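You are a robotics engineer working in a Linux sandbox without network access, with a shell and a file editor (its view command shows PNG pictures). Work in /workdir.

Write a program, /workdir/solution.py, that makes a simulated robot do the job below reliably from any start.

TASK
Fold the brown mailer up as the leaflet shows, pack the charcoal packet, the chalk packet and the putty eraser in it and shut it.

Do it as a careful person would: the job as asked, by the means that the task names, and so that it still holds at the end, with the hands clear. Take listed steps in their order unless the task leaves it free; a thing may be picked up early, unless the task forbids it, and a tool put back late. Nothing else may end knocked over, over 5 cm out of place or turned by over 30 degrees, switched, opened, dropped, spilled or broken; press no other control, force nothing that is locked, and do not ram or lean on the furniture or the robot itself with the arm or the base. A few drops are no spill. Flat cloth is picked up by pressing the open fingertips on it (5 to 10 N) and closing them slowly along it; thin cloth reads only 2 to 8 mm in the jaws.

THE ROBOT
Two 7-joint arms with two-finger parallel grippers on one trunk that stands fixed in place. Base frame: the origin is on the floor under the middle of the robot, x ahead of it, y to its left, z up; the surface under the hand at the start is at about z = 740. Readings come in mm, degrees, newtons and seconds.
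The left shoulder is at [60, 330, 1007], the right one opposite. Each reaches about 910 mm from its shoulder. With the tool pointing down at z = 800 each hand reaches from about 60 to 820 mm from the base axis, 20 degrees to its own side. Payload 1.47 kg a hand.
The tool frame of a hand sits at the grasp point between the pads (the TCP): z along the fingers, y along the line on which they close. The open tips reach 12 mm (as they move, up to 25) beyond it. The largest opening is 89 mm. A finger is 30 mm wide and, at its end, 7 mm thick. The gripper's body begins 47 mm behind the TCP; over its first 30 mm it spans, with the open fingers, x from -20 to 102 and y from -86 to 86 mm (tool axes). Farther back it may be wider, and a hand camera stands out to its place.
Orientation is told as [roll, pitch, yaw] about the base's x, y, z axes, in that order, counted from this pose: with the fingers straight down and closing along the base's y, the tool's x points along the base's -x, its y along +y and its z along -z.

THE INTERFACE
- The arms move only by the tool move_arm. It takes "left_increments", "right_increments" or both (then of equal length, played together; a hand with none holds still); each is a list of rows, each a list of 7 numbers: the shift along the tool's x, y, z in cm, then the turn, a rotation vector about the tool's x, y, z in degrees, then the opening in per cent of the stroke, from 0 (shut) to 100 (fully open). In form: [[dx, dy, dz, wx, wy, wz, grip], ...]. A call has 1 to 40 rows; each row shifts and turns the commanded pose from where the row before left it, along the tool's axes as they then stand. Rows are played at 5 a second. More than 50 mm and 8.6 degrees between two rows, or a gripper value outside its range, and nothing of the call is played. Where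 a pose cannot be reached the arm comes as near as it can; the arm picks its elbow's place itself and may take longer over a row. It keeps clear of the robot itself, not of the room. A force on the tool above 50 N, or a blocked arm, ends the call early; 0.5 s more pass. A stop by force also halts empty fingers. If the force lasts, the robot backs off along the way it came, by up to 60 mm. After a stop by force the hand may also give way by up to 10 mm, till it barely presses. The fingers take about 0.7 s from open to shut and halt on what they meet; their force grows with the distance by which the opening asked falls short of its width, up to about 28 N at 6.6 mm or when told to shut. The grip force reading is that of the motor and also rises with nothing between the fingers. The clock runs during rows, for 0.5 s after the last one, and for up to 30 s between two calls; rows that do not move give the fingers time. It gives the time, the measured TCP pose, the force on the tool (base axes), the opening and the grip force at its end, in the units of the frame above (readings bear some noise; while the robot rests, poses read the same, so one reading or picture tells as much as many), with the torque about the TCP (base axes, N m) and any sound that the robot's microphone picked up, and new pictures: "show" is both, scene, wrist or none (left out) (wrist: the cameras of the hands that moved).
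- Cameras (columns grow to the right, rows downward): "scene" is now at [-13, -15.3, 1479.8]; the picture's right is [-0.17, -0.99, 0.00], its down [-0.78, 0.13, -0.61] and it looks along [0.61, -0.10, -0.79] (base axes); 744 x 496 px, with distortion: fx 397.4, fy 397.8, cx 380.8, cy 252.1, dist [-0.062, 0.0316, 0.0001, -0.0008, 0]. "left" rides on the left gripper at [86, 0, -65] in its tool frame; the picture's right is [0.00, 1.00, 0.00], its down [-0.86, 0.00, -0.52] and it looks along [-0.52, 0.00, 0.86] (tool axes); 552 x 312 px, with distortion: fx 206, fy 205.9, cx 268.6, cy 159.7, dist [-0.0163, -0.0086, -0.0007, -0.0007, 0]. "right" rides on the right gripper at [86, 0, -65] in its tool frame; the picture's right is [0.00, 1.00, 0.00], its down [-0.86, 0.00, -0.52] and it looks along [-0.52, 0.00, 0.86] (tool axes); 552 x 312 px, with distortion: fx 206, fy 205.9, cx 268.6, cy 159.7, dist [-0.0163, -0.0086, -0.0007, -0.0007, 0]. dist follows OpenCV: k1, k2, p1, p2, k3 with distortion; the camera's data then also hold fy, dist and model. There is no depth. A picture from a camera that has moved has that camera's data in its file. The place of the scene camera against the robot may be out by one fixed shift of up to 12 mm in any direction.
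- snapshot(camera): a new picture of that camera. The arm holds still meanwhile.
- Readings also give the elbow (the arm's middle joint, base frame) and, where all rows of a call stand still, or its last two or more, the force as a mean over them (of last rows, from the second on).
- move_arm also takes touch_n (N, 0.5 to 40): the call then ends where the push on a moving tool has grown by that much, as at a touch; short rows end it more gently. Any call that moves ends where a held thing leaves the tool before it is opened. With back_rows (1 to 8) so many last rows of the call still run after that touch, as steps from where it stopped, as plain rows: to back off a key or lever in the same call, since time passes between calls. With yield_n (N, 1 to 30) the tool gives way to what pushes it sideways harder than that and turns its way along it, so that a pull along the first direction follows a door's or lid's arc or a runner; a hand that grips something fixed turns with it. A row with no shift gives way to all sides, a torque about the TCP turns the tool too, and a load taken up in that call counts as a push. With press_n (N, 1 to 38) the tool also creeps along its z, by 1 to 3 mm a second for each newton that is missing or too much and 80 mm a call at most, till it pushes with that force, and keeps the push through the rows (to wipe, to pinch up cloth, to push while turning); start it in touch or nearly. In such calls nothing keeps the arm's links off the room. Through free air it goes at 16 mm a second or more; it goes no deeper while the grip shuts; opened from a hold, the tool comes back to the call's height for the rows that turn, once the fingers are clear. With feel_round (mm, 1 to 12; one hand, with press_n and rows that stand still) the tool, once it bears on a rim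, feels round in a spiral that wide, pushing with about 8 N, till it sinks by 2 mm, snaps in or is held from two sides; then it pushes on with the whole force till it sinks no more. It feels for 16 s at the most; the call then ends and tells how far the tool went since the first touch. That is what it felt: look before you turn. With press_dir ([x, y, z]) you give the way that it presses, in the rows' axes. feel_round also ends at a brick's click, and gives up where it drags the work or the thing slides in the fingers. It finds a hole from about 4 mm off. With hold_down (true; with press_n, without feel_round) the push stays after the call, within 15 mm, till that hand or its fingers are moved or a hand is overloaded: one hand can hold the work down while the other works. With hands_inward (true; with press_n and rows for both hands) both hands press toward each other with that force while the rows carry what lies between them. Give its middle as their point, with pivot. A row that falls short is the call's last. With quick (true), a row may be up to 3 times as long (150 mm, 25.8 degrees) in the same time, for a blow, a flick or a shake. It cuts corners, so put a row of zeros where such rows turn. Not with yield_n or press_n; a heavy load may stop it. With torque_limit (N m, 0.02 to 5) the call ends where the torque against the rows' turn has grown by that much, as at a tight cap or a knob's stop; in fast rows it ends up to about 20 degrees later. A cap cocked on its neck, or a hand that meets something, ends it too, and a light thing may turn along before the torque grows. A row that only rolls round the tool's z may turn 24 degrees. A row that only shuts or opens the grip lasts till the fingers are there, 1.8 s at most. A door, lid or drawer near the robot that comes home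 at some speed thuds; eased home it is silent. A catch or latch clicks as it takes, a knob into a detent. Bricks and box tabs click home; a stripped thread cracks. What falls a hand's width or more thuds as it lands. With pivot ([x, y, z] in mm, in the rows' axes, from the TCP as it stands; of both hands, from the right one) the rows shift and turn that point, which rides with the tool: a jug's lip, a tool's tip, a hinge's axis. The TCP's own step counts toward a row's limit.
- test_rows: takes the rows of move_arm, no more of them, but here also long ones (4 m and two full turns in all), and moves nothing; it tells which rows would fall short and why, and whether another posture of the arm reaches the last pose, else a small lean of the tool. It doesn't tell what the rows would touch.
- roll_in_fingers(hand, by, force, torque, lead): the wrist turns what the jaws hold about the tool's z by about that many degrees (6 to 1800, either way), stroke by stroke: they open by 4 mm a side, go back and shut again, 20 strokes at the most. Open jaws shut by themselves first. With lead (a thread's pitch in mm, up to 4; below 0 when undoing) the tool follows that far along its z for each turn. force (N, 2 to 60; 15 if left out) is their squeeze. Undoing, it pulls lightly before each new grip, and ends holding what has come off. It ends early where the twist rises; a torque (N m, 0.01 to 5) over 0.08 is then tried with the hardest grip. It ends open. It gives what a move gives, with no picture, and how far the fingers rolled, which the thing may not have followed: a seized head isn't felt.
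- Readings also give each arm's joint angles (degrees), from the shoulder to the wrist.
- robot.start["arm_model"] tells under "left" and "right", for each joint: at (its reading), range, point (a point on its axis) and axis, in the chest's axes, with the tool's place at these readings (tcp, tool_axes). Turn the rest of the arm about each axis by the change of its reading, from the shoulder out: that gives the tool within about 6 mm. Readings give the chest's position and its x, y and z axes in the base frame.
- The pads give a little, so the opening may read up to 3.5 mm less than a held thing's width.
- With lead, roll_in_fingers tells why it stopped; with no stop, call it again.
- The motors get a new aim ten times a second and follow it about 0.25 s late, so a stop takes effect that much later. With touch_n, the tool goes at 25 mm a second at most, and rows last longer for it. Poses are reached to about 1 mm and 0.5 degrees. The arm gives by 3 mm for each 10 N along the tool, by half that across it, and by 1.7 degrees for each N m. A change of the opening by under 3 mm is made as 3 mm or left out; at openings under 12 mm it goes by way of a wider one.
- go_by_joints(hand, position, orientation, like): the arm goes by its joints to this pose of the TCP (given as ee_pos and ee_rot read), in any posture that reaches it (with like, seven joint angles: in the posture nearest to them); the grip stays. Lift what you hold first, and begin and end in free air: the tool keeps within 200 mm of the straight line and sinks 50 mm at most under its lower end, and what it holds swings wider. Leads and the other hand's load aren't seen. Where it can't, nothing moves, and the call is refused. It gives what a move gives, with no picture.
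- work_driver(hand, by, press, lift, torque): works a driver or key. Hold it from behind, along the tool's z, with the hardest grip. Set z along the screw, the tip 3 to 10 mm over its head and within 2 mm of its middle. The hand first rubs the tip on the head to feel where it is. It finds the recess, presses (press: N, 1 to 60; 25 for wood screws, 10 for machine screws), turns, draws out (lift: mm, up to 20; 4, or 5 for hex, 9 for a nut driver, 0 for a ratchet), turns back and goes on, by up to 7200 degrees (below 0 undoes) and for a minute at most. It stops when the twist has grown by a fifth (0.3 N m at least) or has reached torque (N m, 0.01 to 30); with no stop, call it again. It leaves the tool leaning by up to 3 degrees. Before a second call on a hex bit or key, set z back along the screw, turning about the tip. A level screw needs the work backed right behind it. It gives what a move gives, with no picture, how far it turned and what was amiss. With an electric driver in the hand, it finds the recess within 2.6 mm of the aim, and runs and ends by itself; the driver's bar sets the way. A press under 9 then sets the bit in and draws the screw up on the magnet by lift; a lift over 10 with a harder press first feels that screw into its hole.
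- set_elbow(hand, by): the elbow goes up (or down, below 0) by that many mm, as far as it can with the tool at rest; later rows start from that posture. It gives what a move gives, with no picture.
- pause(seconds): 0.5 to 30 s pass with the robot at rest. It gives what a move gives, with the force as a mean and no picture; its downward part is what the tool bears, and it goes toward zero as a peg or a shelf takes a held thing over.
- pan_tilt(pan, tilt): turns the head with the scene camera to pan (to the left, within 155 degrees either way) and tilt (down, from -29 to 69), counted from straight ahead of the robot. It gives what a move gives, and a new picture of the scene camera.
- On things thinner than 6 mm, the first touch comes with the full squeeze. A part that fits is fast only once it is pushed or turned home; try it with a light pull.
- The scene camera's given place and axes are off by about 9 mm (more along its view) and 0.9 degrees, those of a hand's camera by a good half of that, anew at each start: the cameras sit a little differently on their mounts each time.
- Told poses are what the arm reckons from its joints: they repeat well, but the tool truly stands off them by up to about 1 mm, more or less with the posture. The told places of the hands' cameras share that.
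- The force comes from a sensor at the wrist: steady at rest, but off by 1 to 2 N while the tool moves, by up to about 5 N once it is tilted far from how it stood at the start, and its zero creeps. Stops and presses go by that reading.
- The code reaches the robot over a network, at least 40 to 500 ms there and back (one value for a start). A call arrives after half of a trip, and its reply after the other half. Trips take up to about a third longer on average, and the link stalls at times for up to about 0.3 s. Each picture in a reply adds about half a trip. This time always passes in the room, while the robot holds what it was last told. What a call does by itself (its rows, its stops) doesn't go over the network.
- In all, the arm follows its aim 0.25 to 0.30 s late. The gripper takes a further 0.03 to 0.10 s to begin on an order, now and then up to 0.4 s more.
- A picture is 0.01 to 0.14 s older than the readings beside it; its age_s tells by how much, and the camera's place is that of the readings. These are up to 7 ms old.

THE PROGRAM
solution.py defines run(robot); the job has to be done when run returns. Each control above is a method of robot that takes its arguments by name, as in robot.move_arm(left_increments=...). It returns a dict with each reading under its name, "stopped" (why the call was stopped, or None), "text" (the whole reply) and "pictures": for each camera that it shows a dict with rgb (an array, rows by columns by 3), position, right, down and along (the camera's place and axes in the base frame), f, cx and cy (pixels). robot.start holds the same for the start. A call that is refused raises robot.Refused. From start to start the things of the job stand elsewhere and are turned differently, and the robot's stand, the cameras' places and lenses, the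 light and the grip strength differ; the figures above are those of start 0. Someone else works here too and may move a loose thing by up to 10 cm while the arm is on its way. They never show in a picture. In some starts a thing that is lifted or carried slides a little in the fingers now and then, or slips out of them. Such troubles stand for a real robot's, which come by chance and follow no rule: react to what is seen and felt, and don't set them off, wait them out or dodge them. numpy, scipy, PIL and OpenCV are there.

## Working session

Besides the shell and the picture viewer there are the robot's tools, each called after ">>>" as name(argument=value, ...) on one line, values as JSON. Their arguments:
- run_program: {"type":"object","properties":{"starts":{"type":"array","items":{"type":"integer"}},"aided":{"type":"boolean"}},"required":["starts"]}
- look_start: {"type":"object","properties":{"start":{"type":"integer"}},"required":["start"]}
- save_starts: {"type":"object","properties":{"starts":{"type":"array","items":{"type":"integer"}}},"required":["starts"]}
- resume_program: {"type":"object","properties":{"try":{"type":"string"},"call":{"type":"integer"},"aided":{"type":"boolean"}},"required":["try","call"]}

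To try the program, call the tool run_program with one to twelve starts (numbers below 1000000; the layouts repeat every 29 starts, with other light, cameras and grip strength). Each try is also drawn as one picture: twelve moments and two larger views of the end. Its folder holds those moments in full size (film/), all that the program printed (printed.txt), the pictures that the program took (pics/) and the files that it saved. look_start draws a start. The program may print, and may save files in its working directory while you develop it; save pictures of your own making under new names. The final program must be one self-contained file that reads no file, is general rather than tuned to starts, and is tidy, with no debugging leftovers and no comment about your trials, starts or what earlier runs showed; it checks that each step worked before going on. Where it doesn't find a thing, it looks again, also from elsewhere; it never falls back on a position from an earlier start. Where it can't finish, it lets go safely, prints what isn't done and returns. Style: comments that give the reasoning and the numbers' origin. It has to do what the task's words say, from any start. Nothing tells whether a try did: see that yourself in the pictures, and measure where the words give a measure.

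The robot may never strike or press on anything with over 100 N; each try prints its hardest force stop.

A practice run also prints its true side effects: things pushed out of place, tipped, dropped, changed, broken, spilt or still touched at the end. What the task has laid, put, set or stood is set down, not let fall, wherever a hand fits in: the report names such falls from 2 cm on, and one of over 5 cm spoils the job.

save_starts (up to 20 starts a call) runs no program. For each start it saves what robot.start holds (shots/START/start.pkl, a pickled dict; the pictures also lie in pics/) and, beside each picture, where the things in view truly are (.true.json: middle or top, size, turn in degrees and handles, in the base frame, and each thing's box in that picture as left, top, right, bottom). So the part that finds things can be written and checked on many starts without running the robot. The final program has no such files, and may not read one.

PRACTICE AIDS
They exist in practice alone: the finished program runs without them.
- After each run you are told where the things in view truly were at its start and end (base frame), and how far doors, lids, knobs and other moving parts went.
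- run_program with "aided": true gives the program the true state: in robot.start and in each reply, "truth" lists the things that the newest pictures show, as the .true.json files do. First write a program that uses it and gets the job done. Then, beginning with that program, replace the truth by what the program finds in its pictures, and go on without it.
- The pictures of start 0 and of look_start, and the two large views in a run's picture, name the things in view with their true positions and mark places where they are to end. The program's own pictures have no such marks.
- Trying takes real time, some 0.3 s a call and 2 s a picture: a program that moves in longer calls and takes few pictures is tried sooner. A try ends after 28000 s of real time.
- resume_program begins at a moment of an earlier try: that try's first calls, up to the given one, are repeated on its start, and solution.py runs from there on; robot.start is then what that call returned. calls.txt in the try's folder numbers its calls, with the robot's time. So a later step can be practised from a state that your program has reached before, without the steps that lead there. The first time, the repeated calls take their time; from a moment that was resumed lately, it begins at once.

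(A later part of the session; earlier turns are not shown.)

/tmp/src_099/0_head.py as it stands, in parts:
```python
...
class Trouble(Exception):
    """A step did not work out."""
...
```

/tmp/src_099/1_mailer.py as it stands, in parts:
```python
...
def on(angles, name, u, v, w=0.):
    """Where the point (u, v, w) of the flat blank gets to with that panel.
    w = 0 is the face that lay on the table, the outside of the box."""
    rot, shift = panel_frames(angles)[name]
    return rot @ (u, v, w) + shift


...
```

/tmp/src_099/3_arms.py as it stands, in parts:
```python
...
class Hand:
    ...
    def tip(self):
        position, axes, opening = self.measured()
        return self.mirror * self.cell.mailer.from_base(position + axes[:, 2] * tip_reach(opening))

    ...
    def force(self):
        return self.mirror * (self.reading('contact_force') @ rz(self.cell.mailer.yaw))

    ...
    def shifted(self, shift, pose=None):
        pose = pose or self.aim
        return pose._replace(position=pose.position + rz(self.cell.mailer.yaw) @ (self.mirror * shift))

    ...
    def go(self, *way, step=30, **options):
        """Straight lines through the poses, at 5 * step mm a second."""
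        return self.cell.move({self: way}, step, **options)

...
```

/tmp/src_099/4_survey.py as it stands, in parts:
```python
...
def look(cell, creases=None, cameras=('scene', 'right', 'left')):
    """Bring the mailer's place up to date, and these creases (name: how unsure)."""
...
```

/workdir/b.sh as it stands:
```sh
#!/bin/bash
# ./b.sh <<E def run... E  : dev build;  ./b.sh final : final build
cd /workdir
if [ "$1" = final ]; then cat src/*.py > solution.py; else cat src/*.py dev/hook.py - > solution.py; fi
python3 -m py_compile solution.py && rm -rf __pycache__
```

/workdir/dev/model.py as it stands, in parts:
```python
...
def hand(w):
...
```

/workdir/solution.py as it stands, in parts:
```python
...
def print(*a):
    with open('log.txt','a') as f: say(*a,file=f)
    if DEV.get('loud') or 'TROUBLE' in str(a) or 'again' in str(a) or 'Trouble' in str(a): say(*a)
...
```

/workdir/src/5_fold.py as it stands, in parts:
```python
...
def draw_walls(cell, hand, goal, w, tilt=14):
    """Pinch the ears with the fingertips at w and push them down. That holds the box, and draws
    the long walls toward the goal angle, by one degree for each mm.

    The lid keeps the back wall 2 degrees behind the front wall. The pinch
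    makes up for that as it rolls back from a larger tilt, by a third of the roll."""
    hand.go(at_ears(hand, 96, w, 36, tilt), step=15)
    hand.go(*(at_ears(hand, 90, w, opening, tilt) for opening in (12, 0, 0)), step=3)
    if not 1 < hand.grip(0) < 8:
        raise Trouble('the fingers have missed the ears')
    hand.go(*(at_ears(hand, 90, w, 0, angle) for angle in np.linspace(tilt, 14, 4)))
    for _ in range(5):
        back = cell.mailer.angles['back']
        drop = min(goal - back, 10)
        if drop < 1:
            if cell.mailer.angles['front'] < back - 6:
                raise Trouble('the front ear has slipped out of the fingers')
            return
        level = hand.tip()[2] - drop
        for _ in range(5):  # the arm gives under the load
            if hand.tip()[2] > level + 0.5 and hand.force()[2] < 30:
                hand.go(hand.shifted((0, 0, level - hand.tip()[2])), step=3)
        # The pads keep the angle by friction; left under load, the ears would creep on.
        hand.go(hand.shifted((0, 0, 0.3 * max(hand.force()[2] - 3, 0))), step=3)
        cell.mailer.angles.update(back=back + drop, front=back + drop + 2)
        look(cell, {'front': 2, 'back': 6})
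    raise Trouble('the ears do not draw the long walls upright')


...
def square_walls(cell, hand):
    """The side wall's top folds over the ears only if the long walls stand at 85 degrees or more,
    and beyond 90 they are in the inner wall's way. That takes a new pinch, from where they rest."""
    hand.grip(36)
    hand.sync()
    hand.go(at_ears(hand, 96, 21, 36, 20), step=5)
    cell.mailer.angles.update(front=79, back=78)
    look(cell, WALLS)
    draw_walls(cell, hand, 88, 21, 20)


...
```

```bash
cd /workdir && python3 - <<'E'
p='/workdir/src/5_fold.py'; s=open(p).read()
a=s.index("    for _ in range(5):\n        back = cell.mailer.angles['back']"); b=s.index("    raise Trouble('the ears do not draw")
s=s[:a]+'''    for _ in range(6):
        look(cell, {'front': 2, 'back': 6})
        back = cell.mailer.angles['back']  # the lid shows it well; the front wall has little silhouette
        if back > goal - 1.2:
            if cell.mailer.angles['front'] < back - 6:
                raise Trouble('the front ear has slipped out of the fingers')
            return
        drop = min(0.85 * (goal - back), 10)  # a little short, so as not to overshoot
        level = hand.tip()[2] - drop
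        for _ in range(8):  # the creases yield at about 17 N, and the arm gives by 8 mm before that
            if hand.tip()[2] > level + 0.5 and hand.force()[2] < 30:
                hand.go(hand.shifted((0, 0, min(level - hand.tip()[2], -1.5))), step=3)
        # The pads keep the angle by friction; left under load, the ears would creep on.
        hand.go(hand.shifted((0, 0, 0.3 * max(hand.force()[2] - 3, 0))), step=3)
        cell.mailer.angles.update(back=back + drop, front=cell.mailer.angles['front'] + drop)
'''+s[b:]
s=s.replace("draw_walls(cell, hand, 88, 21, 20)","draw_walls(cell, hand, 87.7, 21, 20)")
open(p,'w').write(s)
E
sed -n '/^def at_ears/,/^def fold_side_wall/p' src/5_fold.py; cat src/6_* src/7_*
```

```text
def at_ears(hand, u, w, opening, tilt=14):
    """Astride both folded ears of one side, leaning clear of the wing. The pads cover
    5 mm or more of each ear's tip, at about 12 mm from their ends."""
    return hand.pose((u, -1.4, w + 11.6), rx(tilt) @ down(-90), opening, (0, 0, -12))


def draw_walls(cell, hand, goal, w, tilt=14):
    """Pinch the ears with the fingertips at w and push them down. That holds the box, and draws
    the long walls toward the goal angle, by one degree for each mm.

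    The lid keeps the back wall 2 degrees behind the front wall. The pinch
    makes up for that as it rolls back from a larger tilt, by a third of the roll."""
    hand.go(at_ears(hand, 96, w, 36, tilt), step=15)
    hand.go(*(at_ears(hand, 90, w, opening, tilt) for opening in (12, 0, 0)), step=3)
    if not 1 < hand.grip(0) < 8:
        raise Trouble('the fingers have missed the ears')
    hand.go(*(at_ears(hand, 90, w, 0, angle) for angle in np.linspace(tilt, 14, 4)))
    for _ in range(6):
        look(cell, {'front': 2, 'back': 6})
        back = cell.mailer.angles['back']  # the lid shows it well; the front wall has little silhouette
        if back > goal - 1.2:
            if cell.mailer.angles['front'] < back - 6:
                raise Trouble('the front ear has slipped out of the fingers')
            return
        drop = min(0.85 * (goal - back), 10)  # a little short, so as not to overshoot
        level = hand.tip()[2] - drop
        for _ in range(8):  # the creases yield at about 17 N, and the arm gives by 8 mm before that
            if hand.tip()[2] > level + 0.5 and hand.force()[2] < 30:
                hand.go(hand.shifted((0, 0, min(level - hand.tip()[2], -1.5))), step=3)
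        # The pads keep the angle by friction; left under load, the ears would creep on.
        hand.go(hand.shifted((0, 0, 0.3 * max(hand.force()[2] - 3, 0))), step=3)
        cell.mailer.angles.update(back=back + drop, front=cell.mailer.angles['front'] + drop)
    raise Trouble('the ears do not draw the long walls upright')


def pinch_ears(cell, hand):
    hand.prepare(at_ears(hand, 110, 150, 36), at_ears(hand, 96, 25, 36, 20), at_ears(hand, 90, 5, 0))
    hand.go(at_ears(hand, 110, 150, 36))
    cell.mailer.angles.update(front=70, back=70)  # pushing the ears has splayed the walls
    look(cell, WALLS)
    hand.go(at_ears(hand, 96, 100, 36), step=15)
    draw_walls(cell, hand, 82, 25)  # any further, and the palm would bear on the front ear


def square_walls(cell, hand):
    """The side wall's top folds over the ears only if the long walls stand at 85 degrees or more,
    and beyond 90 they are in the inner wall's way. That takes a new pinch, from where they rest."""
    hand.grip(36)
    hand.sync()
    hand.go(at_ears(hand, 96, 21, 36, 20), step=5)
    cell.mailer.angles.update(front=79, back=78)
    look(cell, WALLS)
    draw_walls(cell, hand, 87.7, 21, 20)


def fold_side_wall(cell, side):
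# -------------------------------------------------------------------- packing
#
# Side by side, the goods would leave no room for the gripper's knuckles, which
# stand 45 mm out from each pad. So they are stacked in the middle, 48 mm high.

# size: along the pads, between the pads, height. colour: as View gives it.
# v, heading: where it goes in the box. The hand has to lean forward, off the upright
# lid: by a tilt against the good where the pads allow that, else by a roll with it.
Good = namedtuple('Good', 'name size colour v heading tilt roll')
GOODS = (Good('chalk packet', (85, 50, 16), (0.84, -0.12), 2, -90, 12, 0),
         Good('putty eraser', (38, 52, 16), (-0.15, 0.44), -9, -90, 12, 0),
         Good('charcoal packet', (135, 42, 16), (0.2, 0.09), -8, 180, 0, 7))
CHARCOAL = GOODS[2]
BACKDROP = ((0, 0), (0.35, -0.15), (0.5, -0.4))  # table; card and board; the board's rails
BOARD = 9.  # how thick the board under the goods is
CORNERS = np.array([(x, y, z) for x in (-.5, .5) for y in (-.5, .5) for z in (-.5, .5)])

Block = namedtuple('Block', 'centre axes')
Region = namedtuple('Region', 'middle radius foot')  # where to search, and on what height
WITHIN_REACH = Region(SHOULDERS[RIGHT], 800, BOARD)  # of the right hand, pointing down


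def corners_of(good, block):
    return block.centre + (CORNERS * good.size) @ block.axes.T


def inside_box(cell, block):
    return (np.abs(cell.mailer.from_base(block.centre)[:2]) < (88, 52)).all()


def by_the_box(cell, block):
    """Whether a wall or a wing stands where the hand (170 by 100 mm) would come down on it."""
    edges = (edge_points(cell.mailer, slice(None), EDGE_PLACE) - block.centre) @ block.axes
    return inside_box(cell, block) or (np.abs(edges[:, :2]) < (50, 85)).all(1).any()


def hull(view, points):
    return cv2.convexHull(view.project(points).astype(np.float32))[:, 0]


def likeness(cell, view, good):
    """From 1 where a pixel has this good's colour to -1 where it has another; 0 if it is hidden."""
    def distance(colour):
        return np.hypot(view.red - colour[0], view.blue - colour[1])

    others = [*BACKDROP, *(other.colour for other in GOODS if other is not good)]
    margin = np.min([distance(colour) for colour in others], axis=0) - distance(good.colour)
    score = np.clip(margin / 0.1, -1, 1).astype(np.float32)
    if good is CHARCOAL:  # white has the same hue; the packet is darker than the table
        green = view.rgb[..., 1]
        score = np.minimum(score, np.clip((1.15 - green / np.median(green[view.table])) / 0.2, -1, 1))
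    # Closed over the print; blur against the brighter board takes a pixel off the rim.
    score = cv2.erode(cv2.dilate(score, disc(4)), disc(3))
    position, axes = view.camera()
    hiding = [hull(view, part) for hand in cell.hands.values() for part in hand.dark_parts()
              if ((part - position) @ axes[:, 2]).min() > 20]
    score[cv2.dilate(fill(score.shape, hiding), disc(2)) > 0] = 0
    return score


def search_good(cell, view, good, region):
    """The place on the table at which a patch of the good's size and colour stands out most."""
    (middle, radius, foot), room, height = region, cell.room, good.size[2]
    near = np.linalg.norm(room.chart.points[..., :2] - middle[:2], axis=2) < radius
    patch = Chart((0, 0, 0), np.full(2, 90), room.chart.pitch)
    evidence = sample(likeness(cell, view, good), view.project(room.chart.points + UP * (foot + height)))
    best, best_score = None, -np.inf
    for yaw in range(0, 180, 10):
        outline = corners_of(good, Block(0, rz(yaw)))[[0, 2, 6, 4]]
        inside = fill(patch.points.shape[:2], [patch.cells(outline)])
        ring = cv2.dilate(inside, disc(3)) - inside
        scores = cv2.filter2D(evidence, -1, inside / inside.sum() - ring / ring.sum())
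        _, score, _, (column, row) = cv2.minMaxLoc(scores, (near & (room.from_edge > 0)).astype(np.uint8))
        if score > best_score:
            best, best_score = Block(room.chart.points[row, column] + UP * (foot + height / 2), rz(yaw)), score
    return best


def fit_good(cell, view, good, guess, free):
    """Move the guess till its silhouette holds most of the good's colour. free numbers
    what may change: 0 to 2 the shifts along its own axes, 3 to 5 the turns about them.
    Gives None unless the silhouette is mostly of that colour in the end, and what is round it is not."""
    score = likeness(cell, view, good)
    if by_the_box(cell, guess):  # the walls may hide a part of it
        walls = [view.project(face) for face, name in zip(cell.mailer.faces()[::2], PANELS)
                 if name in ('front', ('outer', RIGHT), ('outer', LEFT))]
        score[(fill(score.shape, walls) > 0) & (score < 0)] = 0
    running = np.cumsum(score, 1)

    def moved(values):
        change = np.zeros(6)
        change[list(free)] = values
        change[2] = max(change[2], TABLE + good.size[2] / 2 - guess.centre[2])  # not through the table
        return Block(guess.centre + guess.axes @ change[:3],
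                     guess.axes @ Rotation.from_rotvec(change[3:], degrees=True).as_matrix())

    def content(values, margin=0):
        """By Green's theorem, a sum over an area is that of the rows' running sums along its rim."""
        corners = hull(view, corners_of(good._replace(size=np.add(good.size, margin)), moved(values)))
        sides = np.roll(corners, -1, 0) - corners
        rim = corners[:, None] + sides[:, None] * np.linspace(0.01, 0.99, 50)[:, None] - (0.5, 0)
        rim[..., 0] = rim[..., 0].clip(0, running.shape[1] - 1)
        return sample(running, rim).mean(1) @ sides[:, 1]

    def improved(values):
        for spread in (8, 3):
            simplex = values + spread * np.vstack([np.zeros(len(free)), np.eye(len(free))])
            values = minimize(lambda v: -content(v), values, method='Nelder-Mead',
                              options=dict(initial_simplex=simplex, xatol=0.1, fatol=np.inf)).x
        return values

    # The eraser is nearly square, so a guess at its heading may be a quarter turn out.
    values = max((improved(np.equal(free, 5) * quarter) for quarter in (0., 90.)), key=content)
    block = moved(values)
    area = cv2.contourArea(hull(view, corners_of(good, block)))
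    near = np.linalg.norm(block.centre - guess.centre) < 60
    return block if near and content(values) > max(0.4 * area, content(values, (20, 20, 0))) else None


def see_good(cell, good, camera, region=WITHIN_REACH):
    """Where the good lies, or None. Only a hand's camera is near enough to tell its height, by its size."""
    view = cell.view(camera)
    return fit_good(cell, view, good, search_good(cell, view, good, region),
                    (0, 1, 5) if camera == 'scene' else (0, 1, 2, 5))


def peek(cell, good):
    """The head cannot see the floor of the box, so the left hand looks straight down into it."""
    hand = cell.hands[LEFT]
    way = [hand.pose(tip, lean(0, 20, 180), 50) for tip in ((170, -55, 200), (0, -32, 140))]
    hand.prepare(*way)
    hand.go(*way)
    block = see_good(cell, good, 'left', Region(cell.mailer.origin, 180, stack_under(good)))
    hand.withdraw((170, -25, 60))
    return block


def find_good(cell, good, with_head):
    """Look for it from the head, then in the box, then with the right hand elsewhere over the table."""
    def from_the_head():
        return see_good(cell, good, 'scene') if with_head else None

    block = from_the_head()
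    if not block or by_the_box(cell, block):
        block = peek(cell, good) or block
    for spot in ((300, -520), (520, -280), (350, -100)):
        if not block:
            cell.hands[RIGHT].swing(Pose(np.array([*spot, TABLE + 330]), TOOL_DOWN, WIDE))
            block = from_the_head() or see_good(cell, good, 'right')
    if not block:
        raise Trouble('it is not to be seen')
    return block


def straddle(good, block, height, slack=0.):
    """The pose in which the fingers stand round the block, slack mm wider than it,
    with their lowest corner this high over its foot."""
    axes, opening = block.axes @ lean(0, good.tilt, 0), good.size[1] + slack
    tip = block.centre + UP * (height - good.size[2] / 2 + 12 * np.sin(np.radians(good.tilt)))
    return Pose(tip - axes[:, 2] * tip_reach(opening), axes, opening)


def turned_like(block, other):
    """A block looks the same after half a turn: give it the heading nearer to the other's."""
    return block if block.axes[:, 0] @ other.axes[:, 0] > 0 else Block(block.centre, block.axes @ rz(180))


def stack_under(good):
    return CARD + sum(other.size[2] for other in GOODS[:GOODS.index(good)])


def berth(cell, good):
    """The good in its place on the stack."""
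    return Block(cell.mailer.to_base((0, good.v, stack_under(good) + good.size[2] / 2)),
                 rz(cell.mailer.yaw + good.heading))


def aloft(cell, good, u=0., w=95.):
    """The good carried with its foot at the height w, 7 mm further from the lid than it ends."""
    return Block(cell.mailer.to_base((u, good.v - 7, w + good.size[2] / 2)),
                 rz(cell.mailer.yaw) @ rx(good.roll) @ rz(good.heading))


def lies_right(cell, good, block, leeway=0):
    """Under the next good's middle, and clear of where the wings and the tuck come down.
    With a leeway of 4, any place in the box will do: they may yet push it aside."""
    u, v, _ = cell.mailer.from_base(corners_of(good, block)).T
    return (inside_box(cell, block)
            and np.linalg.norm((block.centre - berth(cell, good).centre)[:2]) < 14 + 22 * leeway
            and np.abs(u).max() < 74 + leeway ** 2 and v.min() > -45 - leeway ** 2 / 2)


def rise(hand):
    """Straight up, till the fingers are above the box's rim."""
    return hand.shifted((0, 0, max(100 - hand.tip()[2], 0)))


def leave_box(hand):
    hand.withdraw((0, -30, 50), (max(200 - hand.tip()[0], 0), -30, 70))  # before the wing


def nudge(cell, good, block, goal):
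    """Where the fingers cannot get round a good, they move it toward the goal (u, v) shut."""
    hand, holder = cell.hands[RIGHT], cell.hands[LEFT]
    u, v, _ = cell.mailer.from_base(block.centre)
    end = cell.mailer.from_base(corners_of(good, block))[:, 0].max()
    on_rim = inside_box(cell, block) and end > 95
    on_floor = inside_box(cell, block) and not on_rim

    def at(u, v, w, hand=hand):
        """The hand leans off the nearest wall and off the lid."""
        tilt = -u / 4 if on_floor and hand is not holder else 30
        return hand.pose((u, v, w), ry(tilt) @ rx(12) @ down(-90), 0, (7, 0, 0))

    spot = (end + 30 if on_rim else u, min(v, 6) if on_floor else v)
    way = [hand.shifted((max(200 - u, 0), -30, 20), at(*spot, 140)), at(*spot, 140), at(*spot, 82)]
    hand.prepare(*way, at(*spot, 10), at(*goal, 10))
    hand.go(*way)
    if on_rim:  # pushed by its upper end, it slides in
        hand.go(at(65, v, 82), step=5)
    else:  # pressed on its top, it follows the fingers
        hand.go(at(*spot, 10), step=3, touch_n=3)
        if on_floor:  # and so would the box, unless its left wall is held down
            on_wall = [at(*tip, holder) for tip in ((170, -40, 170), (88, -15, 105), (88, -15, 78))]
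            holder.prepare(*on_wall)
            hold(holder, on_wall, 12)
        hand.go(at(goal[0], goal[1] + spot[1] - v, hand.tip()[2]), step=4,
                press_n=5, press_dir=(-UP @ hand.aim.axes).tolist())
    hand.go(rise(hand), step=15, exact=False)
    if on_floor:
        holder.release()
        leave_box(holder)
    leave_box(hand)


def pick_up(cell, good, block, slack):
    """Gives where the good lay."""
    hand = cell.hands[RIGHT]

    def path(block):
        return [straddle(good, block, 110, 20), straddle(good, block, 0),
                straddle(good, aloft(cell, good), 0), straddle(good, berth(cell, good), 0)]

    block = min((block, Block(block.centre, block.axes @ rz(180))), key=lambda option: hand.effort(path(option)))
    hand.prepare(*path(block))
    # It may be moved while the hand comes, so it is looked at again from each height.
    for height, limit in ((170, 120), (110, 120), (45, 12)):
        hand.go(straddle(good, block, height, 20), exact=height < 100)  # high up, the reach is shorter
        seen = see_good(cell, good, 'right')
        if not seen or np.linalg.norm((seen.centre - block.centre)[:2]) > limit or by_the_box(cell, seen):
            raise Trouble('it has moved')
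        block = turned_like(seen, block)
    hand.go(straddle(good, block, 30, slack), step=10)
    hand.go(straddle(good, block, -10, slack), step=4, touch_n=4)
    if hand.measured().position[2] > straddle(good, block, 9, slack).position[2]:
        raise Trouble('the fingers do not get down beside it')
    hand.go(hand.shifted((0, 0, 1.5 + 0.15 * slack)))  # closing lengthens the fingers
    # 3 mm under its width the pads hold it firmly (6 to 20 N), and do not crush it.
    if not -2 < hand.grip(good.size[1] - 3) - good.size[1] < 4:
        raise Trouble('it is not between the fingers')
    return block


def holding_at(good, block, height=0.):
    return straddle(good, block, height + 2, -3)


def set_down(cell, good, origin):
    """Carry the good from its origin into the box, and lower it till it touches."""
    hand = cell.hands[RIGHT]
    # It stays low until it has to pass over the wall.
    hand.go(holding_at(good, origin, 28), holding_at(good, aloft(cell, good, 230, 37)), step=25, holding=True)
    look(cell)
    for _ in range(3):
        hand.go(rise(hand), holding_at(good, aloft(cell, good)), step=25, holding=True)
        # It may have slid or swung between the pads.
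        held = fit_good(cell, cell.view('right'), good, aloft(cell, good), (0, 1, 2, 4))
        if not held:
            raise Trouble('it is not in the hand')
        hangs = hand.tip()[2] - cell.mailer.from_base(corners_of(good, held))[:, 2].min()
        hand.go(hand.shifted((0, good.v, 98) - cell.mailer.from_base(held.centre)), step=8, holding=True)
        hand.go(hand.shifted((0, 0, stack_under(good) - 110)), step=4, touch_n=4, holding=True)
        if hand.tip()[2] - hangs < stack_under(good) + 16:  # any higher, it has met a wall's rim
            return
    raise Trouble('it does not go into the box')


def put_back(cell, good, origin):
    """Set a good that is still held down where it lay."""
    hand = cell.hands[RIGHT]
    hand.go(rise(hand), holding_at(good, aloft(cell, good, 230)), holding_at(good, origin, 40),
            step=25, exact=False)
    hand.go(holding_at(good, origin, -10), step=4, touch_n=4, exact=False)


def carry_in(cell, good, block, slack):
    """Tells whether the good is seen in its place afterwards."""
    hand = cell.hands[RIGHT]
    origin = pick_up(cell, good, block, slack)
    try:
        set_down(cell, good, origin)
    except Trouble:
        hand.sync()
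        if hand.reading('grip_width') > good.size[1] - 2:
            put_back(cell, good, origin)
        raise
    hand.grip(good.size[1] + 6)
    hand.go(rise(hand), step=15, exact=False)
    block = fit_good(cell, cell.view('right'), good, berth(cell, good), (0, 1, 5))
    leave_box(hand)
    return block and lies_right(cell, good, block)


def pack_good(cell, good):
    leeway = 0
    for attempt in range(9):
        look(cell)
        block = find_good(cell, good, with_head=attempt % 3 < 2)
        if lies_right(cell, good, block, leeway):
            return
        try:
            if inside_box(cell, block):
                leeway += 1
                nudge(cell, good, block, (0, good.v))
            elif by_the_box(cell, block):
                nudge(cell, good, block, (215, -20))  # the side flap lay there, so it is free
            elif attempt in (3, 6):  # it may lie too far away, or a neighbour leave no room for a finger
                aside = block.centre + 20 * (-1) ** attempt * block.axes[:, 1] - (15, 0, 0)
                nudge(cell, good, block, cell.mailer.from_base(aside)[:2])
            elif carry_in(cell, good, block, slack=(9, 9, 5)[attempt % 3]):
                return
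        except Trouble as trouble:
            print(f'The {good.name}: {trouble}. Trying again.')
            cell.let_go()
    raise Trouble('it is not in its place in the box')

# ------------------------------------------------------------------- shutting

# Where a hand holds a side wall clear of the wing above it: v, w and forward lean.
UNDER_WING = (-16, 56, 25)


def inspect(cell, name, angles):
    """Gauge a crease of the lid, which the scene camera sees only against the box
    itself. So the right hand looks across the box, from above its right end."""
    hand = cell.hands[RIGHT]
    lookout = hand.pose((150, 0, 290), down(0), WIDE)
    hand.prepare(lookout)
    hand.go(lookout)
    gauge(cell, name, angles, None if name == 'lid' else UPRIGHT_LID)
    hand.withdraw()
    return cell.mailer.angles[name]


def fold_tuck(cell):
    """Pinch the tuck from the side and roll the wrist with it about its crease."""
    hand, holder = cell.hands[LEFT], cell.hands[RIGHT]
    start = cell.mailer.angles.get('tuck', 0)

    def at(angle, opening=0., back=0.):
        lid = cell.mailer.angles['lid'] + 2 * (angle > start)  # it follows the tuck a little
        angles = {**cell.mailer.angles, 'lid': lid, 'tuck': angle}
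        axes = rx(angle + lid) @ ry(78) @ down(0)
        return hand.pose(on(angles, 'tuck', 56, 266, CARD / 2) - axes[:, 2] * back, axes, opening)

    pinch_side_wall(cell, holder, *UNDER_WING)
    hand.prepare(at(start, 40, 90), *map(at, np.linspace(start, 132, 4)))
    hand.go(at(start, 40, 90))
    hand.go(at(start, 40), step=15)
    if not 1 < hand.grip(0) < 6:
        raise Trouble('the fingers have missed the tuck')
    hand.go(*map(at, np.linspace(start, 132, 23)[1:]), step=8)
    cell.wait(20)
    hand.go(*map(at, range(126, 77, -6)), step=8)
    hand.grip(24)
    hand.withdraw((80, 0, 15))
    leave_wall(holder)
    if inspect(cell, 'tuck', (80, 60, 45, 30, 15, 0)) < 80:
        raise Trouble('the tuck does not stay folded')


def fold_wing(cell, side):
    """The shut fingers push the wing round from behind. It has to rest a little past
    square, to pass inside the side wall; the lid gives way under the push."""
    hand, holder = cell.hands[side], cell.hands[-side]

    def at(angle, along=40., off=1.):
        lid = cell.mailer.angles['lid'] + np.interp(angle, (0, 20, 90, 160), (0, 6, 0, -7))
        tip = on({**cell.mailer.angles, ('wing', 1): angle, 'lid': lid}, ('wing', 1), 82 + along, 160, -off)
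        azimuth = np.interp(angle, (0, 160), (12, -45))
        corner = (np.interp(angle, (20, 70), (0, 11)), -np.interp(angle, (90, 150), (5, 2)), 0)
        return hand.pose(tip, lean(azimuth, 50, azimuth + 180), 0, corner)

    def outside():
        return hand.shifted((0, 0, 40), at(0, 110, 26))

    pinch_side_wall(cell, holder, *UNDER_WING)
    hand.prepare(outside(), at(0), at(80), at(154))
    hand.go(outside(), at(0, 40, 21), step=20)
    hand.go(*map(at, range(0, 155, 7)), step=8)
    cell.wait(10)
    hand.go(*map(at, range(140, 79, -12)), at(80, off=70), step=12)
    hand.withdraw((60, 0, 60))
    leave_wall(holder)
    if inspect(cell, ('wing', side), (94, 74, 50, 25, 0)) < 94:
        raise Trouble(f'the {hand.name} wing does not stay folded')


def lower_lid(cell, hand):
    """One open hand rides on the lid and the tuck like a saddle. It keeps the tuck
    bent in while it brings the lid down, so that the tuck passes inside the front wall."""
    def saddle(lid, tuck, along):
        tilt = np.interp(lid, (0, 15, 30, 60), (0, 10, 18, 28))
        angles = {**cell.mailer.angles, 'lid': lid, 'tuck': tuck}
        front = on(angles, 'tuck', 0, 224 + along)
        rot, shift = panel_frames(angles)['lid']
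        across = rx(tilt)[:, 1]
        opening = (shift - front) @ rot[:, 2] / (across @ rot[:, 2])
        return hand.pose(front + across * opening / 2, rx(tilt) @ down(0), opening)

    def rear_finger(lid, opening, tilt, off=0.):
        tip = on({**cell.mailer.angles, 'lid': lid}, 'lid', 0, 199.5, -off)
        return hand.pose(tip, rx(tilt) @ down(0), opening, (0, -opening / 2, 0))

    def over(shift, opening):
        return hand.shifted(shift, saddle(start, 78, 46))._replace(opening=opening)

    start = cell.mailer.angles['lid']
    hand.prepare(over((120, 0, 110), 70), over((0, 0, 60), 70), saddle(52, 116, 42), rear_finger(88, 88, 12))
    hand.go(over((120, 0, 110), 70))
    look(cell)
    hand.go(over((0, 0, 110), 70), over((0, 0, 60), 70), over((0, 6, 12), 62), saddle(start, 90, 46), step=15)
    # With the lid at 52 degrees the tuck's tip passes the rim; at 116 it is well inside.
    hand.go(*(saddle(lid, 116, 48 - lid / 6.5) for lid in np.linspace(start, 52, 5)), saddle(60, 114, 34), step=4)
    hand.go(*(rear_finger(*place) for place in ((64, 75, 26), (72, 85, 20), (80, 88, 15), (88, 88, 12))), step=3)
    hand.go(rear_finger(88, 88, 12, 60), step=8)
    hand.withdraw((0, 0, 40))
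    cell.mailer.angles['tuck'] = 112  # inside the box, however far the lid is down


def shut_lid(cell):
    hand = cell.hands[LEFT]
    stages = (90, 80, 70, 60, 45, 30, 15, 0)

    def fingertip(w):
        return hand.pose((0, -33, w), rx(12) @ down(0))

    if cell.mailer.angles['lid'] < 60:
        lower_lid(cell, hand)
        if inspect(cell, 'lid', stages) < 60:
            raise Trouble('the tuck has not gone in')
    # The lid springs back unless it is pressed a little below the rim, which is at w = 76.
    hand.prepare(fingertip(160), fingertip(70))
    hand.go(fingertip(160))
    look(cell)
    hand.go(fingertip(160), fingertip(120), step=10)
    hand.go(fingertip(70), step=3, touch_n=8)
    pressed_to = hand.tip()[2]
    hand.withdraw((0, 0, 70))
    if inspect(cell, 'lid', stages) < 90 or pressed_to > 79:
        raise Trouble('the lid does not stay shut')
```

```bash
cd /workdir && ./b.sh final && awk 'length>115' solution.py | wc -l && python3 -m pyflakes solution.py 2>/dev/null; wc -l solution.py; cp solution.py /tmp/final_105.py; cp -r src /tmp/src_105; python3 -c "print([1015+l+29*i for i,l in enumerate((1,3,5,6,8,10,11,12,13,14,18,19))])"
```

```text
0
1796 solution.py
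[1016, 1047, 1078, 1108, 1139, 1170, 1200, 1230, 1260, 1290, 1323, 1353]
```

>>> run_program(starts=[1016,1047,1078,1108,1139,1170,1200,1230,1260,1290,1323,1353])

```text
start 1016: the program ran to its end; ended at 1044 s after 566 calls; force stops 0; side effects: none; picture: runs/105_start1016/film.png
truly, at the start (base frame, mm): brown mailer middle [404.0, 183.0, 741.0], turned -67.0 degrees; charcoal packet middle [383.0, -301.0, 757.0], turned 178.0 degrees; brown mailer inside top [408.0, 185.0, 743.0], turned -67.0 degrees; chalk packet middle [391.0, -215.0, 757.0], turned 175.0 degrees; putty eraser middle [398.0, -134.0, 757.0], turned 172.0 degrees; goods board middle [390.0, -219.0, 750.0], turned 175.0 degrees; brown mailer back wall middle [485.0, 218.0, 741.0], turned to -0.0 degrees (shut 90.0, open 0.0); brown mailer right outer wall middle [455.0, 64.0, 741.0], turned to -0.0 degrees (shut 90.0, open 0.0); brown mailer right back ear middle [528.0, 114.0, 741.0], turned to 0.0 degrees (shut 90.0, open 0.0); brown mailer front wall middle [323.0, 149.0, 741.0], turned to 0.0 degrees (shut 90.0, open 0.0); brown mailer right front ear middle [369.0, 46.0, 741.0], turned to -0.0 degrees (shut 90.0, open 0.0); brown mailer right wall top middle [471.0, 27.0, 741.0], turned to 0.0 degrees (shut 90.0, open 0.0); brown mailer lid middle [564.0, 252.0, 741.0], turned to -0.0 degrees (shut 90.0, open 0.0); brown mailer right inner wall middle [486.0, -9.0, 741.0], turned to 0.0 degrees (shut 90.0, open 0.0); brown mailer right lid wing middle [606.0, 151.0, 741.0], turned to 0.0 degrees (shut 90.0, open 0.0); brown mailer left back ear middle [439.0, 321.0, 741.0], turned to 0.0 degrees (shut 90.0, open 0.0)
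truly, at the end (base frame, mm): brown mailer right wall top middle [434.0, 76.0, 815.0], turned to 88.8 degrees (shut 90.0, open 0.0); brown mailer left wall top middle [433.0, 256.0, 814.0], turned to 91.9 degrees (shut 90.0, open 0.0); brown mailer right outer wall middle [434.0, 73.0, 778.0], turned to 89.6 degrees (shut 90.0, open 0.0); brown mailer right lid wing middle [436.0, 86.0, 786.0], turned to 93.5 degrees (shut 90.0, open 0.0); goods board middle [387.0, -219.0, 750.0], turned 176.0 degrees; brown mailer left outer wall middle [433.0, 260.0, 778.0], turned to 89.6 degrees (shut 90.0, open 0.0); brown mailer left inner wall middle [433.0, 253.0, 779.0], turned to 87.5 degrees (shut 90.0, open 0.0); brown mailer lid middle [434.0, 166.0, 812.0], turned to 91.2 degrees (shut 90.0, open 0.0); brown mailer front wall middle [381.0, 166.0, 778.0], turned to 89.3 degrees (shut 90.0, open 0.0); brown mailer back wall middle [484.0, 166.0, 778.0], turned to 91.0 degrees (shut 90.0, open 0.0)
truly, parts that move: brown mailer back wall turns from 90 (shut) to 0 (open) degrees: -0 at the start, -0 to 91.1 on the way, 91 at the end; brown mailer right outer wall turns from 90 (shut) to 0 (open) degrees: -0 at the start, -0 to 90.3 on the way, 89.6 at the end; brown mailer right back ear turns from 90 (shut) to 0 (open) degrees: 0 at the start, -4.6 to 139.8 on the way, 89.4 at the end; brown mailer front wall turns from 90 (shut) to 0 (open) degrees: 0 at the start, 0 to 133.6 on the way, 89.3 at the end; brown mailer right front ear turns from 90 (shut) to 0 (open) degrees: -0 at the start, -0.1 to 142.6 on the way, 89.5 at the end; brown mailer right wall top turns from 90 (shut) to 0 (open) degrees: 0 at the start, -0.3 to 99.2 on the way, 88.8 at the end; brown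 mailer lid turns from 90 (shut) to 0 (open) degrees: -0 at the start, -2.5 to 91.5 on the way, 91.2 at the end; brown mailer right inner wall turns from 90 (shut) to 0 (open) degrees: 0 at the start, 0 to 109.1 on the way, 90.7 at the end
The putty eraser: it has moved. Trying again.
The putty eraser: the fingers do not get down beside it. Trying again.
The mailer is folded, packed and shut.

start 1047: the program ran to its end; ended at 1007 s after 562 calls; force stops 0; side effects: none; picture: runs/105_start1047/film.png
truly, at the start (base frame, mm): brown mailer middle [498.0, 285.0, 741.0], turned -61.0 degrees; charcoal packet middle [625.0, -275.0, 757.0], turned -116.0 degrees; brown mailer inside top [502.0, 287.0, 743.0], turned -61.0 degrees; chalk packet middle [550.0, -233.0, 757.0], turned -119.0 degrees; putty eraser middle [478.0, -193.0, 757.0], turned -123.0 degrees; brown mailer front wall middle [422.0, 242.0, 741.0], turned to 0.0 degrees (shut 90.0, open 0.0); goods board middle [553.0, -235.0, 750.0], turned -119.0 degrees; brown mailer right front ear middle [478.0, 144.0, 741.0], turned to -0.0 degrees (shut 90.0, open 0.0); brown mailer left front ear middle [368.0, 341.0, 741.0], turned to -0.0 degrees (shut 90.0, open 0.0); brown mailer right outer wall middle [562.0, 171.0, 741.0], turned to -0.0 degrees (shut 90.0, open 0.0); brown mailer left outer wall middle [435.0, 398.0, 741.0], turned to -0.0 degrees (shut 90.0, open 0.0); brown mailer right wall top middle [581.0, 137.0, 741.0], turned to 0.0 degrees (shut 90.0, open 0.0); brown mailer back wall middle [575.0, 328.0, 741.0], turned to -0.0 degrees (shut 90.0, open 0.0); brown mailer left wall top middle [416.0, 433.0, 741.0], turned to 0.0 degrees (shut 90.0, open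 0.0); brown mailer right back ear middle [629.0, 229.0, 741.0], turned to 0.0 degrees (shut 90.0, open 0.0); brown mailer right inner wall middle [600.0, 103.0, 741.0], turned to 0.0 degrees (shut 90.0, open 0.0)
truly, at the end (base frame, mm): brown mailer right wall top middle [425.0, 52.0, 815.0], turned to 88.9 degrees (shut 90.0, open 0.0); brown mailer left wall top middle [439.0, 232.0, 814.0], turned to 90.4 degrees (shut 90.0, open 0.0); brown mailer right outer wall middle [425.0, 49.0, 778.0], turned to 89.6 degrees (shut 90.0, open 0.0); brown mailer right lid wing middle [428.0, 61.0, 786.0], turned to 93.5 degrees (shut 90.0, open 0.0); brown mailer left outer wall middle [439.0, 235.0, 778.0], turned to 89.6 degrees (shut 90.0, open 0.0); brown mailer left inner wall middle [439.0, 228.0, 779.0], turned to 89.1 degrees (shut 90.0, open 0.0); brown mailer lid middle [432.0, 142.0, 813.0], turned to 91.1 degrees (shut 90.0, open 0.0); goods board middle [553.0, -235.0, 750.0], turned -119.0 degrees; brown mailer front wall middle [380.0, 146.0, 778.0], turned to 89.3 degrees (shut 90.0, open 0.0); brown mailer back wall middle [483.0, 138.0, 778.0], turned to 91.0 degrees (shut 90.0, open 0.0)
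truly, parts that move: brown mailer front wall turns from 90 (shut) to 0 (open) degrees: 0 at the start, 0 to 135.4 on the way, 89.3 at the end; brown mailer right front ear turns from 90 (shut) to 0 (open) degrees: -0 at the start, -1.8 to 142 on the way, 89.5 at the end; brown mailer left front ear turns from 90 (shut) to 0 (open) degrees: -0 at the start, -1.8 to 140.3 on the way, 89.4 at the end; brown mailer right outer wall turns from 90 (shut) to 0 (open) degrees: -0 at the start, -0 to 90.3 on the way, 89.6 at the end; brown mailer left outer wall turns from 90 (shut) to 0 (open) degrees: -0 at the start, -0 to 90.3 on the way, 89.6 at the end; brown mailer right wall top turns from 90 (shut) to 0 (open) degrees: 0 at the start, -0.3 to 99.1 on the way, 88.9 at the end; brown mailer back wall turns from 90 (shut) to 0 (open) degrees: -0 at the start, -0 to 91.1 on the way, 91 at the end; brown mailer left wall top turns from 90 (shut) to 0 (open) degrees: 0 at the start, -0.1 to 99.3 on the way, 90.4 at the end
The charcoal packet: it has moved. Trying again.
The mailer is folded, packed and shut.

start 1078: the program ran to its end; ended at 1148 s after 531 calls; force stops 0; side effects: none; picture: runs/105_start1078/film.png
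truly, at the start (base frame, mm): brown mailer middle [346.0, 113.0, 741.0], turned -64.0 degrees; charcoal packet middle [468.0, -338.0, 757.0], turned -164.0 degrees; brown mailer inside top [350.0, 115.0, 743.0], turned -64.0 degrees; chalk packet middle [450.0, -254.0, 757.0], turned -168.0 degrees; putty eraser middle [432.0, -174.0, 757.0], turned -171.0 degrees; goods board middle [451.0, -258.0, 750.0], turned -168.0 degrees; brown mailer back wall middle [425.0, 152.0, 741.0], turned to -0.0 degrees (shut 90.0, open 0.0); brown mailer right outer wall middle [404.0, -3.0, 741.0], turned to -0.0 degrees (shut 90.0, open 0.0); brown mailer right back ear middle [474.0, 50.0, 741.0], turned to 0.0 degrees (shut 90.0, open 0.0); brown mailer front wall middle [267.0, 75.0, 741.0], turned to -0.0 degrees (shut 90.0, open 0.0); brown mailer right inner wall middle [438.0, -74.0, 741.0], turned to 0.0 degrees (shut 90.0, open 0.0); brown mailer right front ear middle [318.0, -26.0, 741.0], turned to -0.0 degrees (shut 90.0, open 0.0); brown mailer right wall top middle [421.0, -39.0, 741.0], turned to 0.0 degrees (shut 90.0, open 0.0); brown mailer left back ear middle [374.0, 253.0, 741.0], turned to 0.0 degrees (shut 90.0, open 0.0); brown mailer lid middle [503.0, 190.0, 741.0], turned to -0.0 degrees (shut 90.0, open 0.0); brown mailer left outer wall middle [289.0, 230.0, 741.0], turned to -0.0 degrees (shut 90.0, open 0.0)
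truly, at the end (base frame, mm): brown mailer right wall top middle [423.0, 30.0, 815.0], turned to 90.2 degrees (shut 90.0, open 0.0); brown mailer left wall top middle [467.0, 205.0, 814.0], turned to 92.2 degrees (shut 90.0, open 0.0); brown mailer right lid wing middle [422.0, 41.0, 798.0], turned to 95.8 degrees (shut 90.0, open 0.0); brown mailer right outer wall middle [422.0, 27.0, 778.0], turned to 89.6 degrees (shut 90.0, open 0.0); brown mailer left lid wing middle [462.0, 196.0, 798.0], turned to 94.0 degrees (shut 90.0, open 0.0); goods board middle [451.0, -258.0, 750.0], turned -168.0 degrees; brown mailer left outer wall middle [468.0, 208.0, 778.0], turned to 89.6 degrees (shut 90.0, open 0.0); brown mailer lid middle [446.0, 117.0, 824.0], turned to 77.8 degrees (shut 90.0, open 0.0); brown mailer tuck flap middle [398.0, 129.0, 801.0], turned to 100.0 degrees (shut 90.0, open 0.0); brown mailer front wall middle [395.0, 130.0, 778.0], turned to 89.3 degrees (shut 90.0, open 0.0)
truly, parts that move: brown mailer back wall turns from 90 (shut) to 0 (open) degrees: -0 at the start, -0 to 91.1 on the way, 91 at the end; brown mailer right outer wall turns from 90 (shut) to 0 (open) degrees: -0 at the start, -0.1 to 90.3 on the way, 89.6 at the end; brown mailer right back ear turns from 90 (shut) to 0 (open) degrees: 0 at the start, -4.7 to 140.4 on the way, 89.4 at the end; brown mailer front wall turns from 90 (shut) to 0 (open) degrees: -0 at the start, -0 to 134.8 on the way, 89.3 at the end; brown mailer right inner wall turns from 90 (shut) to 0 (open) degrees: 0 at the start, 0 to 108.9 on the way, 89.2 at the end; brown mailer right front ear turns from 90 (shut) to 0 (open) degrees: -0 at the start, -1.1 to 151 on the way, 89.5 at the end;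 brown mailer right wall top turns from 90 (shut) to 0 (open) degrees: 0 at the start, -0.3 to 98.4 on the way, 90.2 at the end; brown mailer left back ear turns from 90 (shut) to 0 (open) degrees: 0 at the start, -1.1 to 138.4 on the way, 89.5 at the end
The mailer is folded, packed and shut.

start 1108: the program ran to its end; ended at 989 s after 531 calls; force stops 0; side effects: none; picture: runs/105_start1108/film.png
truly, at the start (base frame, mm): brown mailer middle [393.0, 207.0, 741.0], turned -116.0 degrees; charcoal packet middle [521.0, -223.0, 757.0], turned -178.0 degrees; brown mailer inside top [396.0, 206.0, 743.0], turned -116.0 degrees; chalk packet middle [523.0, -137.0, 757.0], turned 178.0 degrees; putty eraser middle [525.0, -55.0, 757.0], turned 175.0 degrees; goods board middle [523.0, -141.0, 750.0], turned 179.0 degrees; brown mailer back wall middle [472.0, 168.0, 741.0], turned to -0.0 degrees (shut 90.0, open 0.0); brown mailer left back ear middle [520.0, 270.0, 741.0], turned to 0.0 degrees (shut 90.0, open 0.0); brown mailer right lid wing middle [500.0, 33.0, 741.0], turned to 0.0 degrees (shut 90.0, open 0.0); brown mailer left outer wall middle [450.0, 324.0, 741.0], turned to -0.0 degrees (shut 90.0, open 0.0); brown mailer lid middle [549.0, 130.0, 741.0], turned to -0.0 degrees (shut 90.0, open 0.0); brown mailer left lid wing middle [596.0, 228.0, 741.0], turned to 0.0 degrees (shut 90.0, open 0.0); brown mailer left wall top middle [468.0, 360.0, 741.0], turned to 0.0 degrees (shut 90.0, open 0.0); brown mailer front wall middle [314.0, 246.0, 741.0], turned to -0.0 degrees (shut 90.0, open 0.0); brown mailer left front ear middle [365.0, 347.0, 741.0], turned to -0.0 degrees (shut 90.0, open 0.0); brown mailer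 right back ear middle [420.0, 68.0, 741.0], turned to 0.0 degrees (shut 90.0, open 0.0)
truly, at the end (base frame, mm): brown mailer right wall top middle [434.0, 152.0, 815.0], turned to 87.8 degrees (shut 90.0, open 0.0); brown mailer left wall top middle [432.0, 333.0, 814.0], turned to 91.5 degrees (shut 90.0, open 0.0); brown mailer right outer wall middle [434.0, 149.0, 778.0], turned to 89.6 degrees (shut 90.0, open 0.0); brown mailer right lid wing middle [437.0, 162.0, 786.0], turned to 92.5 degrees (shut 90.0, open 0.0); brown mailer left outer wall middle [432.0, 336.0, 778.0], turned to 89.6 degrees (shut 90.0, open 0.0); brown mailer left inner wall middle [432.0, 329.0, 779.0], turned to 88.0 degrees (shut 90.0, open 0.0); brown mailer lid middle [434.0, 242.0, 813.0], turned to 91.1 degrees (shut 90.0, open 0.0); goods board middle [523.0, -141.0, 750.0], turned 179.0 degrees; brown mailer front wall middle [381.0, 242.0, 778.0], turned to 89.3 degrees (shut 90.0, open 0.0); brown mailer back wall middle [484.0, 243.0, 778.0], turned to 91.0 degrees (shut 90.0, open 0.0)
truly, parts that move: brown mailer back wall turns from 90 (shut) to 0 (open) degrees: -0 at the start, -0 to 91.1 on the way, 91 at the end; brown mailer left back ear turns from 90 (shut) to 0 (open) degrees: 0 at the start, -1.1 to 136.6 on the way, 89.5 at the end; brown mailer right lid wing turns from 90 (shut) to 0 (open) degrees: 0 at the start, 0 to 156 on the way, 92.5 at the end; brown mailer left outer wall turns from 90 (shut) to 0 (open) degrees: -0 at the start, -0 to 90.3 on the way, 89.6 at the end; brown mailer lid turns from 90 (shut) to 0 (open) degrees: -0 at the start, -3.6 to 91.5 on the way, 91.1 at the end; brown mailer left lid wing turns from 90 (shut) to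 0 (open) degrees: 0 at the start, -7.4 to 160.5 on the way, 95.5 at the end; brown mailer left wall top turns from 90 (shut) to 0 (open) degrees: 0 at the start, 0 to 99.4 on the way, 91.5 at the end; brown mailer front wall turns from 90 (shut) to 0 (open) degrees: -0 at the start, -0 to 134 on the way, 89.3 at the end
The mailer is folded, packed and shut.

start 1139: the program ran to its end; ended at 967 s after 540 calls; force stops 0; side effects: none; picture: runs/105_start1139/film.png
truly, at the start (base frame, mm): brown mailer middle [349.0, 205.0, 741.0], turned -59.0 degrees; charcoal packet middle [345.0, -186.0, 757.0], turned 77.0 degrees; brown mailer inside top [352.0, 207.0, 743.0], turned -59.0 degrees; chalk packet middle [427.0, -211.0, 757.0], turned 73.0 degrees; putty eraser middle [505.0, -235.0, 757.0], turned 70.0 degrees; brown mailer lid middle [499.0, 294.0, 741.0], turned to -0.0 degrees (shut 90.0, open 0.0); brown mailer back wall middle [425.0, 250.0, 741.0], turned to -0.0 degrees (shut 90.0, open 0.0); brown mailer right lid wing middle [553.0, 200.0, 741.0], turned to 0.0 degrees (shut 90.0, open 0.0); brown mailer right back ear middle [481.0, 152.0, 741.0], turned to 0.0 degrees (shut 90.0, open 0.0); goods board middle [423.0, -210.0, 750.0], turned 73.0 degrees; brown mailer tuck flap middle [570.0, 336.0, 741.0], turned to -0.0 degrees (shut 90.0, open 0.0); brown mailer left lid wing middle [443.0, 387.0, 741.0], turned to 0.0 degrees (shut 90.0, open 0.0); brown mailer left back ear middle [366.0, 346.0, 741.0], turned to 0.0 degrees (shut 90.0, open 0.0); brown mailer right outer wall middle [415.0, 93.0, 741.0], turned to -0.0 degrees (shut 90.0, open 0.0); brown mailer right inner wall middle [455.0, 25.0, 741.0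], turned to 0.0 degrees (shut 90.0, open 0.0); brown mailer right wall top middle [435.0, 59.0, 741.0], turned to 0.0 degrees (shut 90.0, open 0.0)
truly, at the end (base frame, mm): brown mailer right wall top middle [425.0, 57.0, 815.0], turned to 89.1 degrees (shut 90.0, open 0.0); brown mailer left wall top middle [432.0, 237.0, 814.0], turned to 92.5 degrees (shut 90.0, open 0.0); brown mailer right outer wall middle [425.0, 54.0, 778.0], turned to 89.6 degrees (shut 90.0, open 0.0); goods board middle [423.0, -210.0, 750.0], turned 73.0 degrees; brown mailer right lid wing middle [427.0, 68.0, 786.0], turned to 95.0 degrees (shut 90.0, open 0.0); brown mailer left outer wall middle [432.0, 241.0, 778.0], turned to 89.6 degrees (shut 90.0, open 0.0); brown mailer left inner wall middle [432.0, 234.0, 779.0], turned to 86.9 degrees (shut 90.0, open 0.0); brown mailer lid middle [428.0, 147.0, 812.0], turned to 91.3 degrees (shut 90.0, open 0.0); brown mailer front wall middle [376.0, 149.0, 778.0], turned to 89.3 degrees (shut 90.0, open 0.0); brown mailer back wall middle [479.0, 145.0, 778.0], turned to 91.0 degrees (shut 90.0, open 0.0)
truly, parts that move: brown mailer lid turns from 90 (shut) to 0 (open) degrees: -0 at the start, -3 to 91.5 on the way, 91.3 at the end; brown mailer back wall turns from 90 (shut) to 0 (open) degrees: -0 at the start, -0 to 91.1 on the way, 91 at the end; brown mailer right lid wing turns from 90 (shut) to 0 (open) degrees: 0 at the start, 0 to 160.6 on the way, 95 at the end; brown mailer right back ear turns from 90 (shut) to 0 (open) degrees: 0 at the start, -3.7 to 136 on the way, 89.5 at the end; brown mailer tuck flap turns from 90 (shut) to 0 (open) degrees: -0 at the start, -0.5 to 130.5 on the way, 88.3 at the end; brown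 mailer left lid wing turns from 90 (shut) to 0 (open) degrees: 0 at the start, -5.7 to 162.6 on the way, 97 at the end; brown mailer left back ear turns from 90 (shut) to 0 (open) degrees: 0 at the start, -1.3 to 137.3 on the way, 89.5 at the end; brown mailer right outer wall turns from 90 (shut) to 0 (open) degrees: -0 at the start, -0 to 90.3 on the way, 89.6 at the end
The mailer is folded, packed and shut.

start 1170: the program ran to its end; ended at 1080 s after 533 calls; force stops 0; side effects: none; picture: runs/105_start1170/film.png
truly, at the start (base frame, mm): brown mailer middle [463.0, 54.0, 741.0], turned -63.0 degrees; charcoal packet middle [669.0, -288.0, 757.0], turned -48.0 degrees; brown mailer inside top [467.0, 56.0, 743.0], turned -63.0 degrees; chalk packet middle [602.0, -341.0, 757.0], turned -51.0 degrees; putty eraser middle [538.0, -393.0, 757.0], turned -55.0 degrees; brown mailer front wall middle [385.0, 15.0, 741.0], turned to -0.0 degrees (shut 90.0, open 0.0); brown mailer left front ear middle [335.0, 116.0, 741.0], turned to -0.0 degrees (shut 90.0, open 0.0); goods board middle [605.0, -339.0, 750.0], turned -51.0 degrees; brown mailer left outer wall middle [404.0, 170.0, 741.0], turned to -0.0 degrees (shut 90.0, open 0.0); brown mailer right front ear middle [437.0, -85.0, 741.0], turned to -0.0 degrees (shut 90.0, open 0.0); brown mailer left wall top middle [386.0, 206.0, 741.0], turned to 0.0 degrees (shut 90.0, open 0.0); brown mailer back wall middle [542.0, 94.0, 741.0], turned to -0.0 degrees (shut 90.0, open 0.0); brown mailer left back ear middle [489.0, 194.0, 741.0], turned to 0.0 degrees (shut 90.0, open 0.0); brown mailer right outer wall middle [522.0, -61.0, 741.0], turned to -0.0 degrees (shut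 90.0, open 0.0); brown mailer left inner wall middle [369.0, 241.0, 741.0], turned to 0.0 degrees (shut 90.0, open 0.0); brown mailer right back ear middle [591.0, -7.0, 741.0], turned to 0.0 degrees (shut 90.0, open 0.0)
truly, at the end (base frame, mm): brown mailer right wall top middle [445.0, 18.0, 815.0], turned to 89.6 degrees (shut 90.0, open 0.0); brown mailer left wall top middle [439.0, 198.0, 814.0], turned to 93.0 degrees (shut 90.0, open 0.0); brown mailer right outer wall middle [445.0, 15.0, 778.0], turned to 89.6 degrees (shut 90.0, open 0.0); brown mailer right inner wall middle [445.0, 22.0, 779.0], turned to 89.8 degrees (shut 90.0, open 0.0); brown mailer left outer wall middle [439.0, 202.0, 778.0], turned to 89.6 degrees (shut 90.0, open 0.0); brown mailer left inner wall middle [439.0, 194.0, 779.0], turned to 86.4 degrees (shut 90.0, open 0.0); brown mailer lid middle [442.0, 108.0, 812.0], turned to 91.4 degrees (shut 90.0, open 0.0); brown mailer front wall middle [390.0, 106.0, 778.0], turned to 89.3 degrees (shut 90.0, open 0.0); brown mailer back wall middle [493.0, 110.0, 778.0], turned to 91.0 degrees (shut 90.0, open 0.0); goods board middle [605.0, -339.0, 750.0], turned -51.0 degrees
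truly, parts that move: brown mailer front wall turns from 90 (shut) to 0 (open) degrees: -0 at the start, -0 to 133.4 on the way, 89.3 at the end; brown mailer left front ear turns from 90 (shut) to 0 (open) degrees: -0 at the start, -0 to 138.6 on the way, 89.5 at the end; brown mailer left outer wall turns from 90 (shut) to 0 (open) degrees: -0 at the start, -0 to 90.3 on the way, 89.6 at the end; brown mailer right front ear turns from 90 (shut) to 0 (open) degrees: -0 at the start, -0 to 145.4 on the way, 89.5 at the end; brown mailer left wall top turns from 90 (shut) to 0 (open) degrees: 0 at the start, -0.1 to 99.5 on the way, 93 at the end; brown mailer back wall turns from 90 (shut) to 0 (open) degrees: -0 at the start, -0 to 91.1 on the way, 91 at the end; brown mailer left back ear turns from 90 (shut) to 0 (open) degrees: 0 at the start, -1.2 to 138.1 on the way, 89.5 at the end; brown mailer right outer wall turns from 90 (shut) to 0 (open) degrees: -0 at the start, -0.1 to 90.3 on the way, 89.6 at the end
The mailer is folded, packed and shut.

start 1200: the program ran to its end; ended at 990 s after 530 calls; force stops 0; side effects: none; picture: runs/105_start1200/film.png
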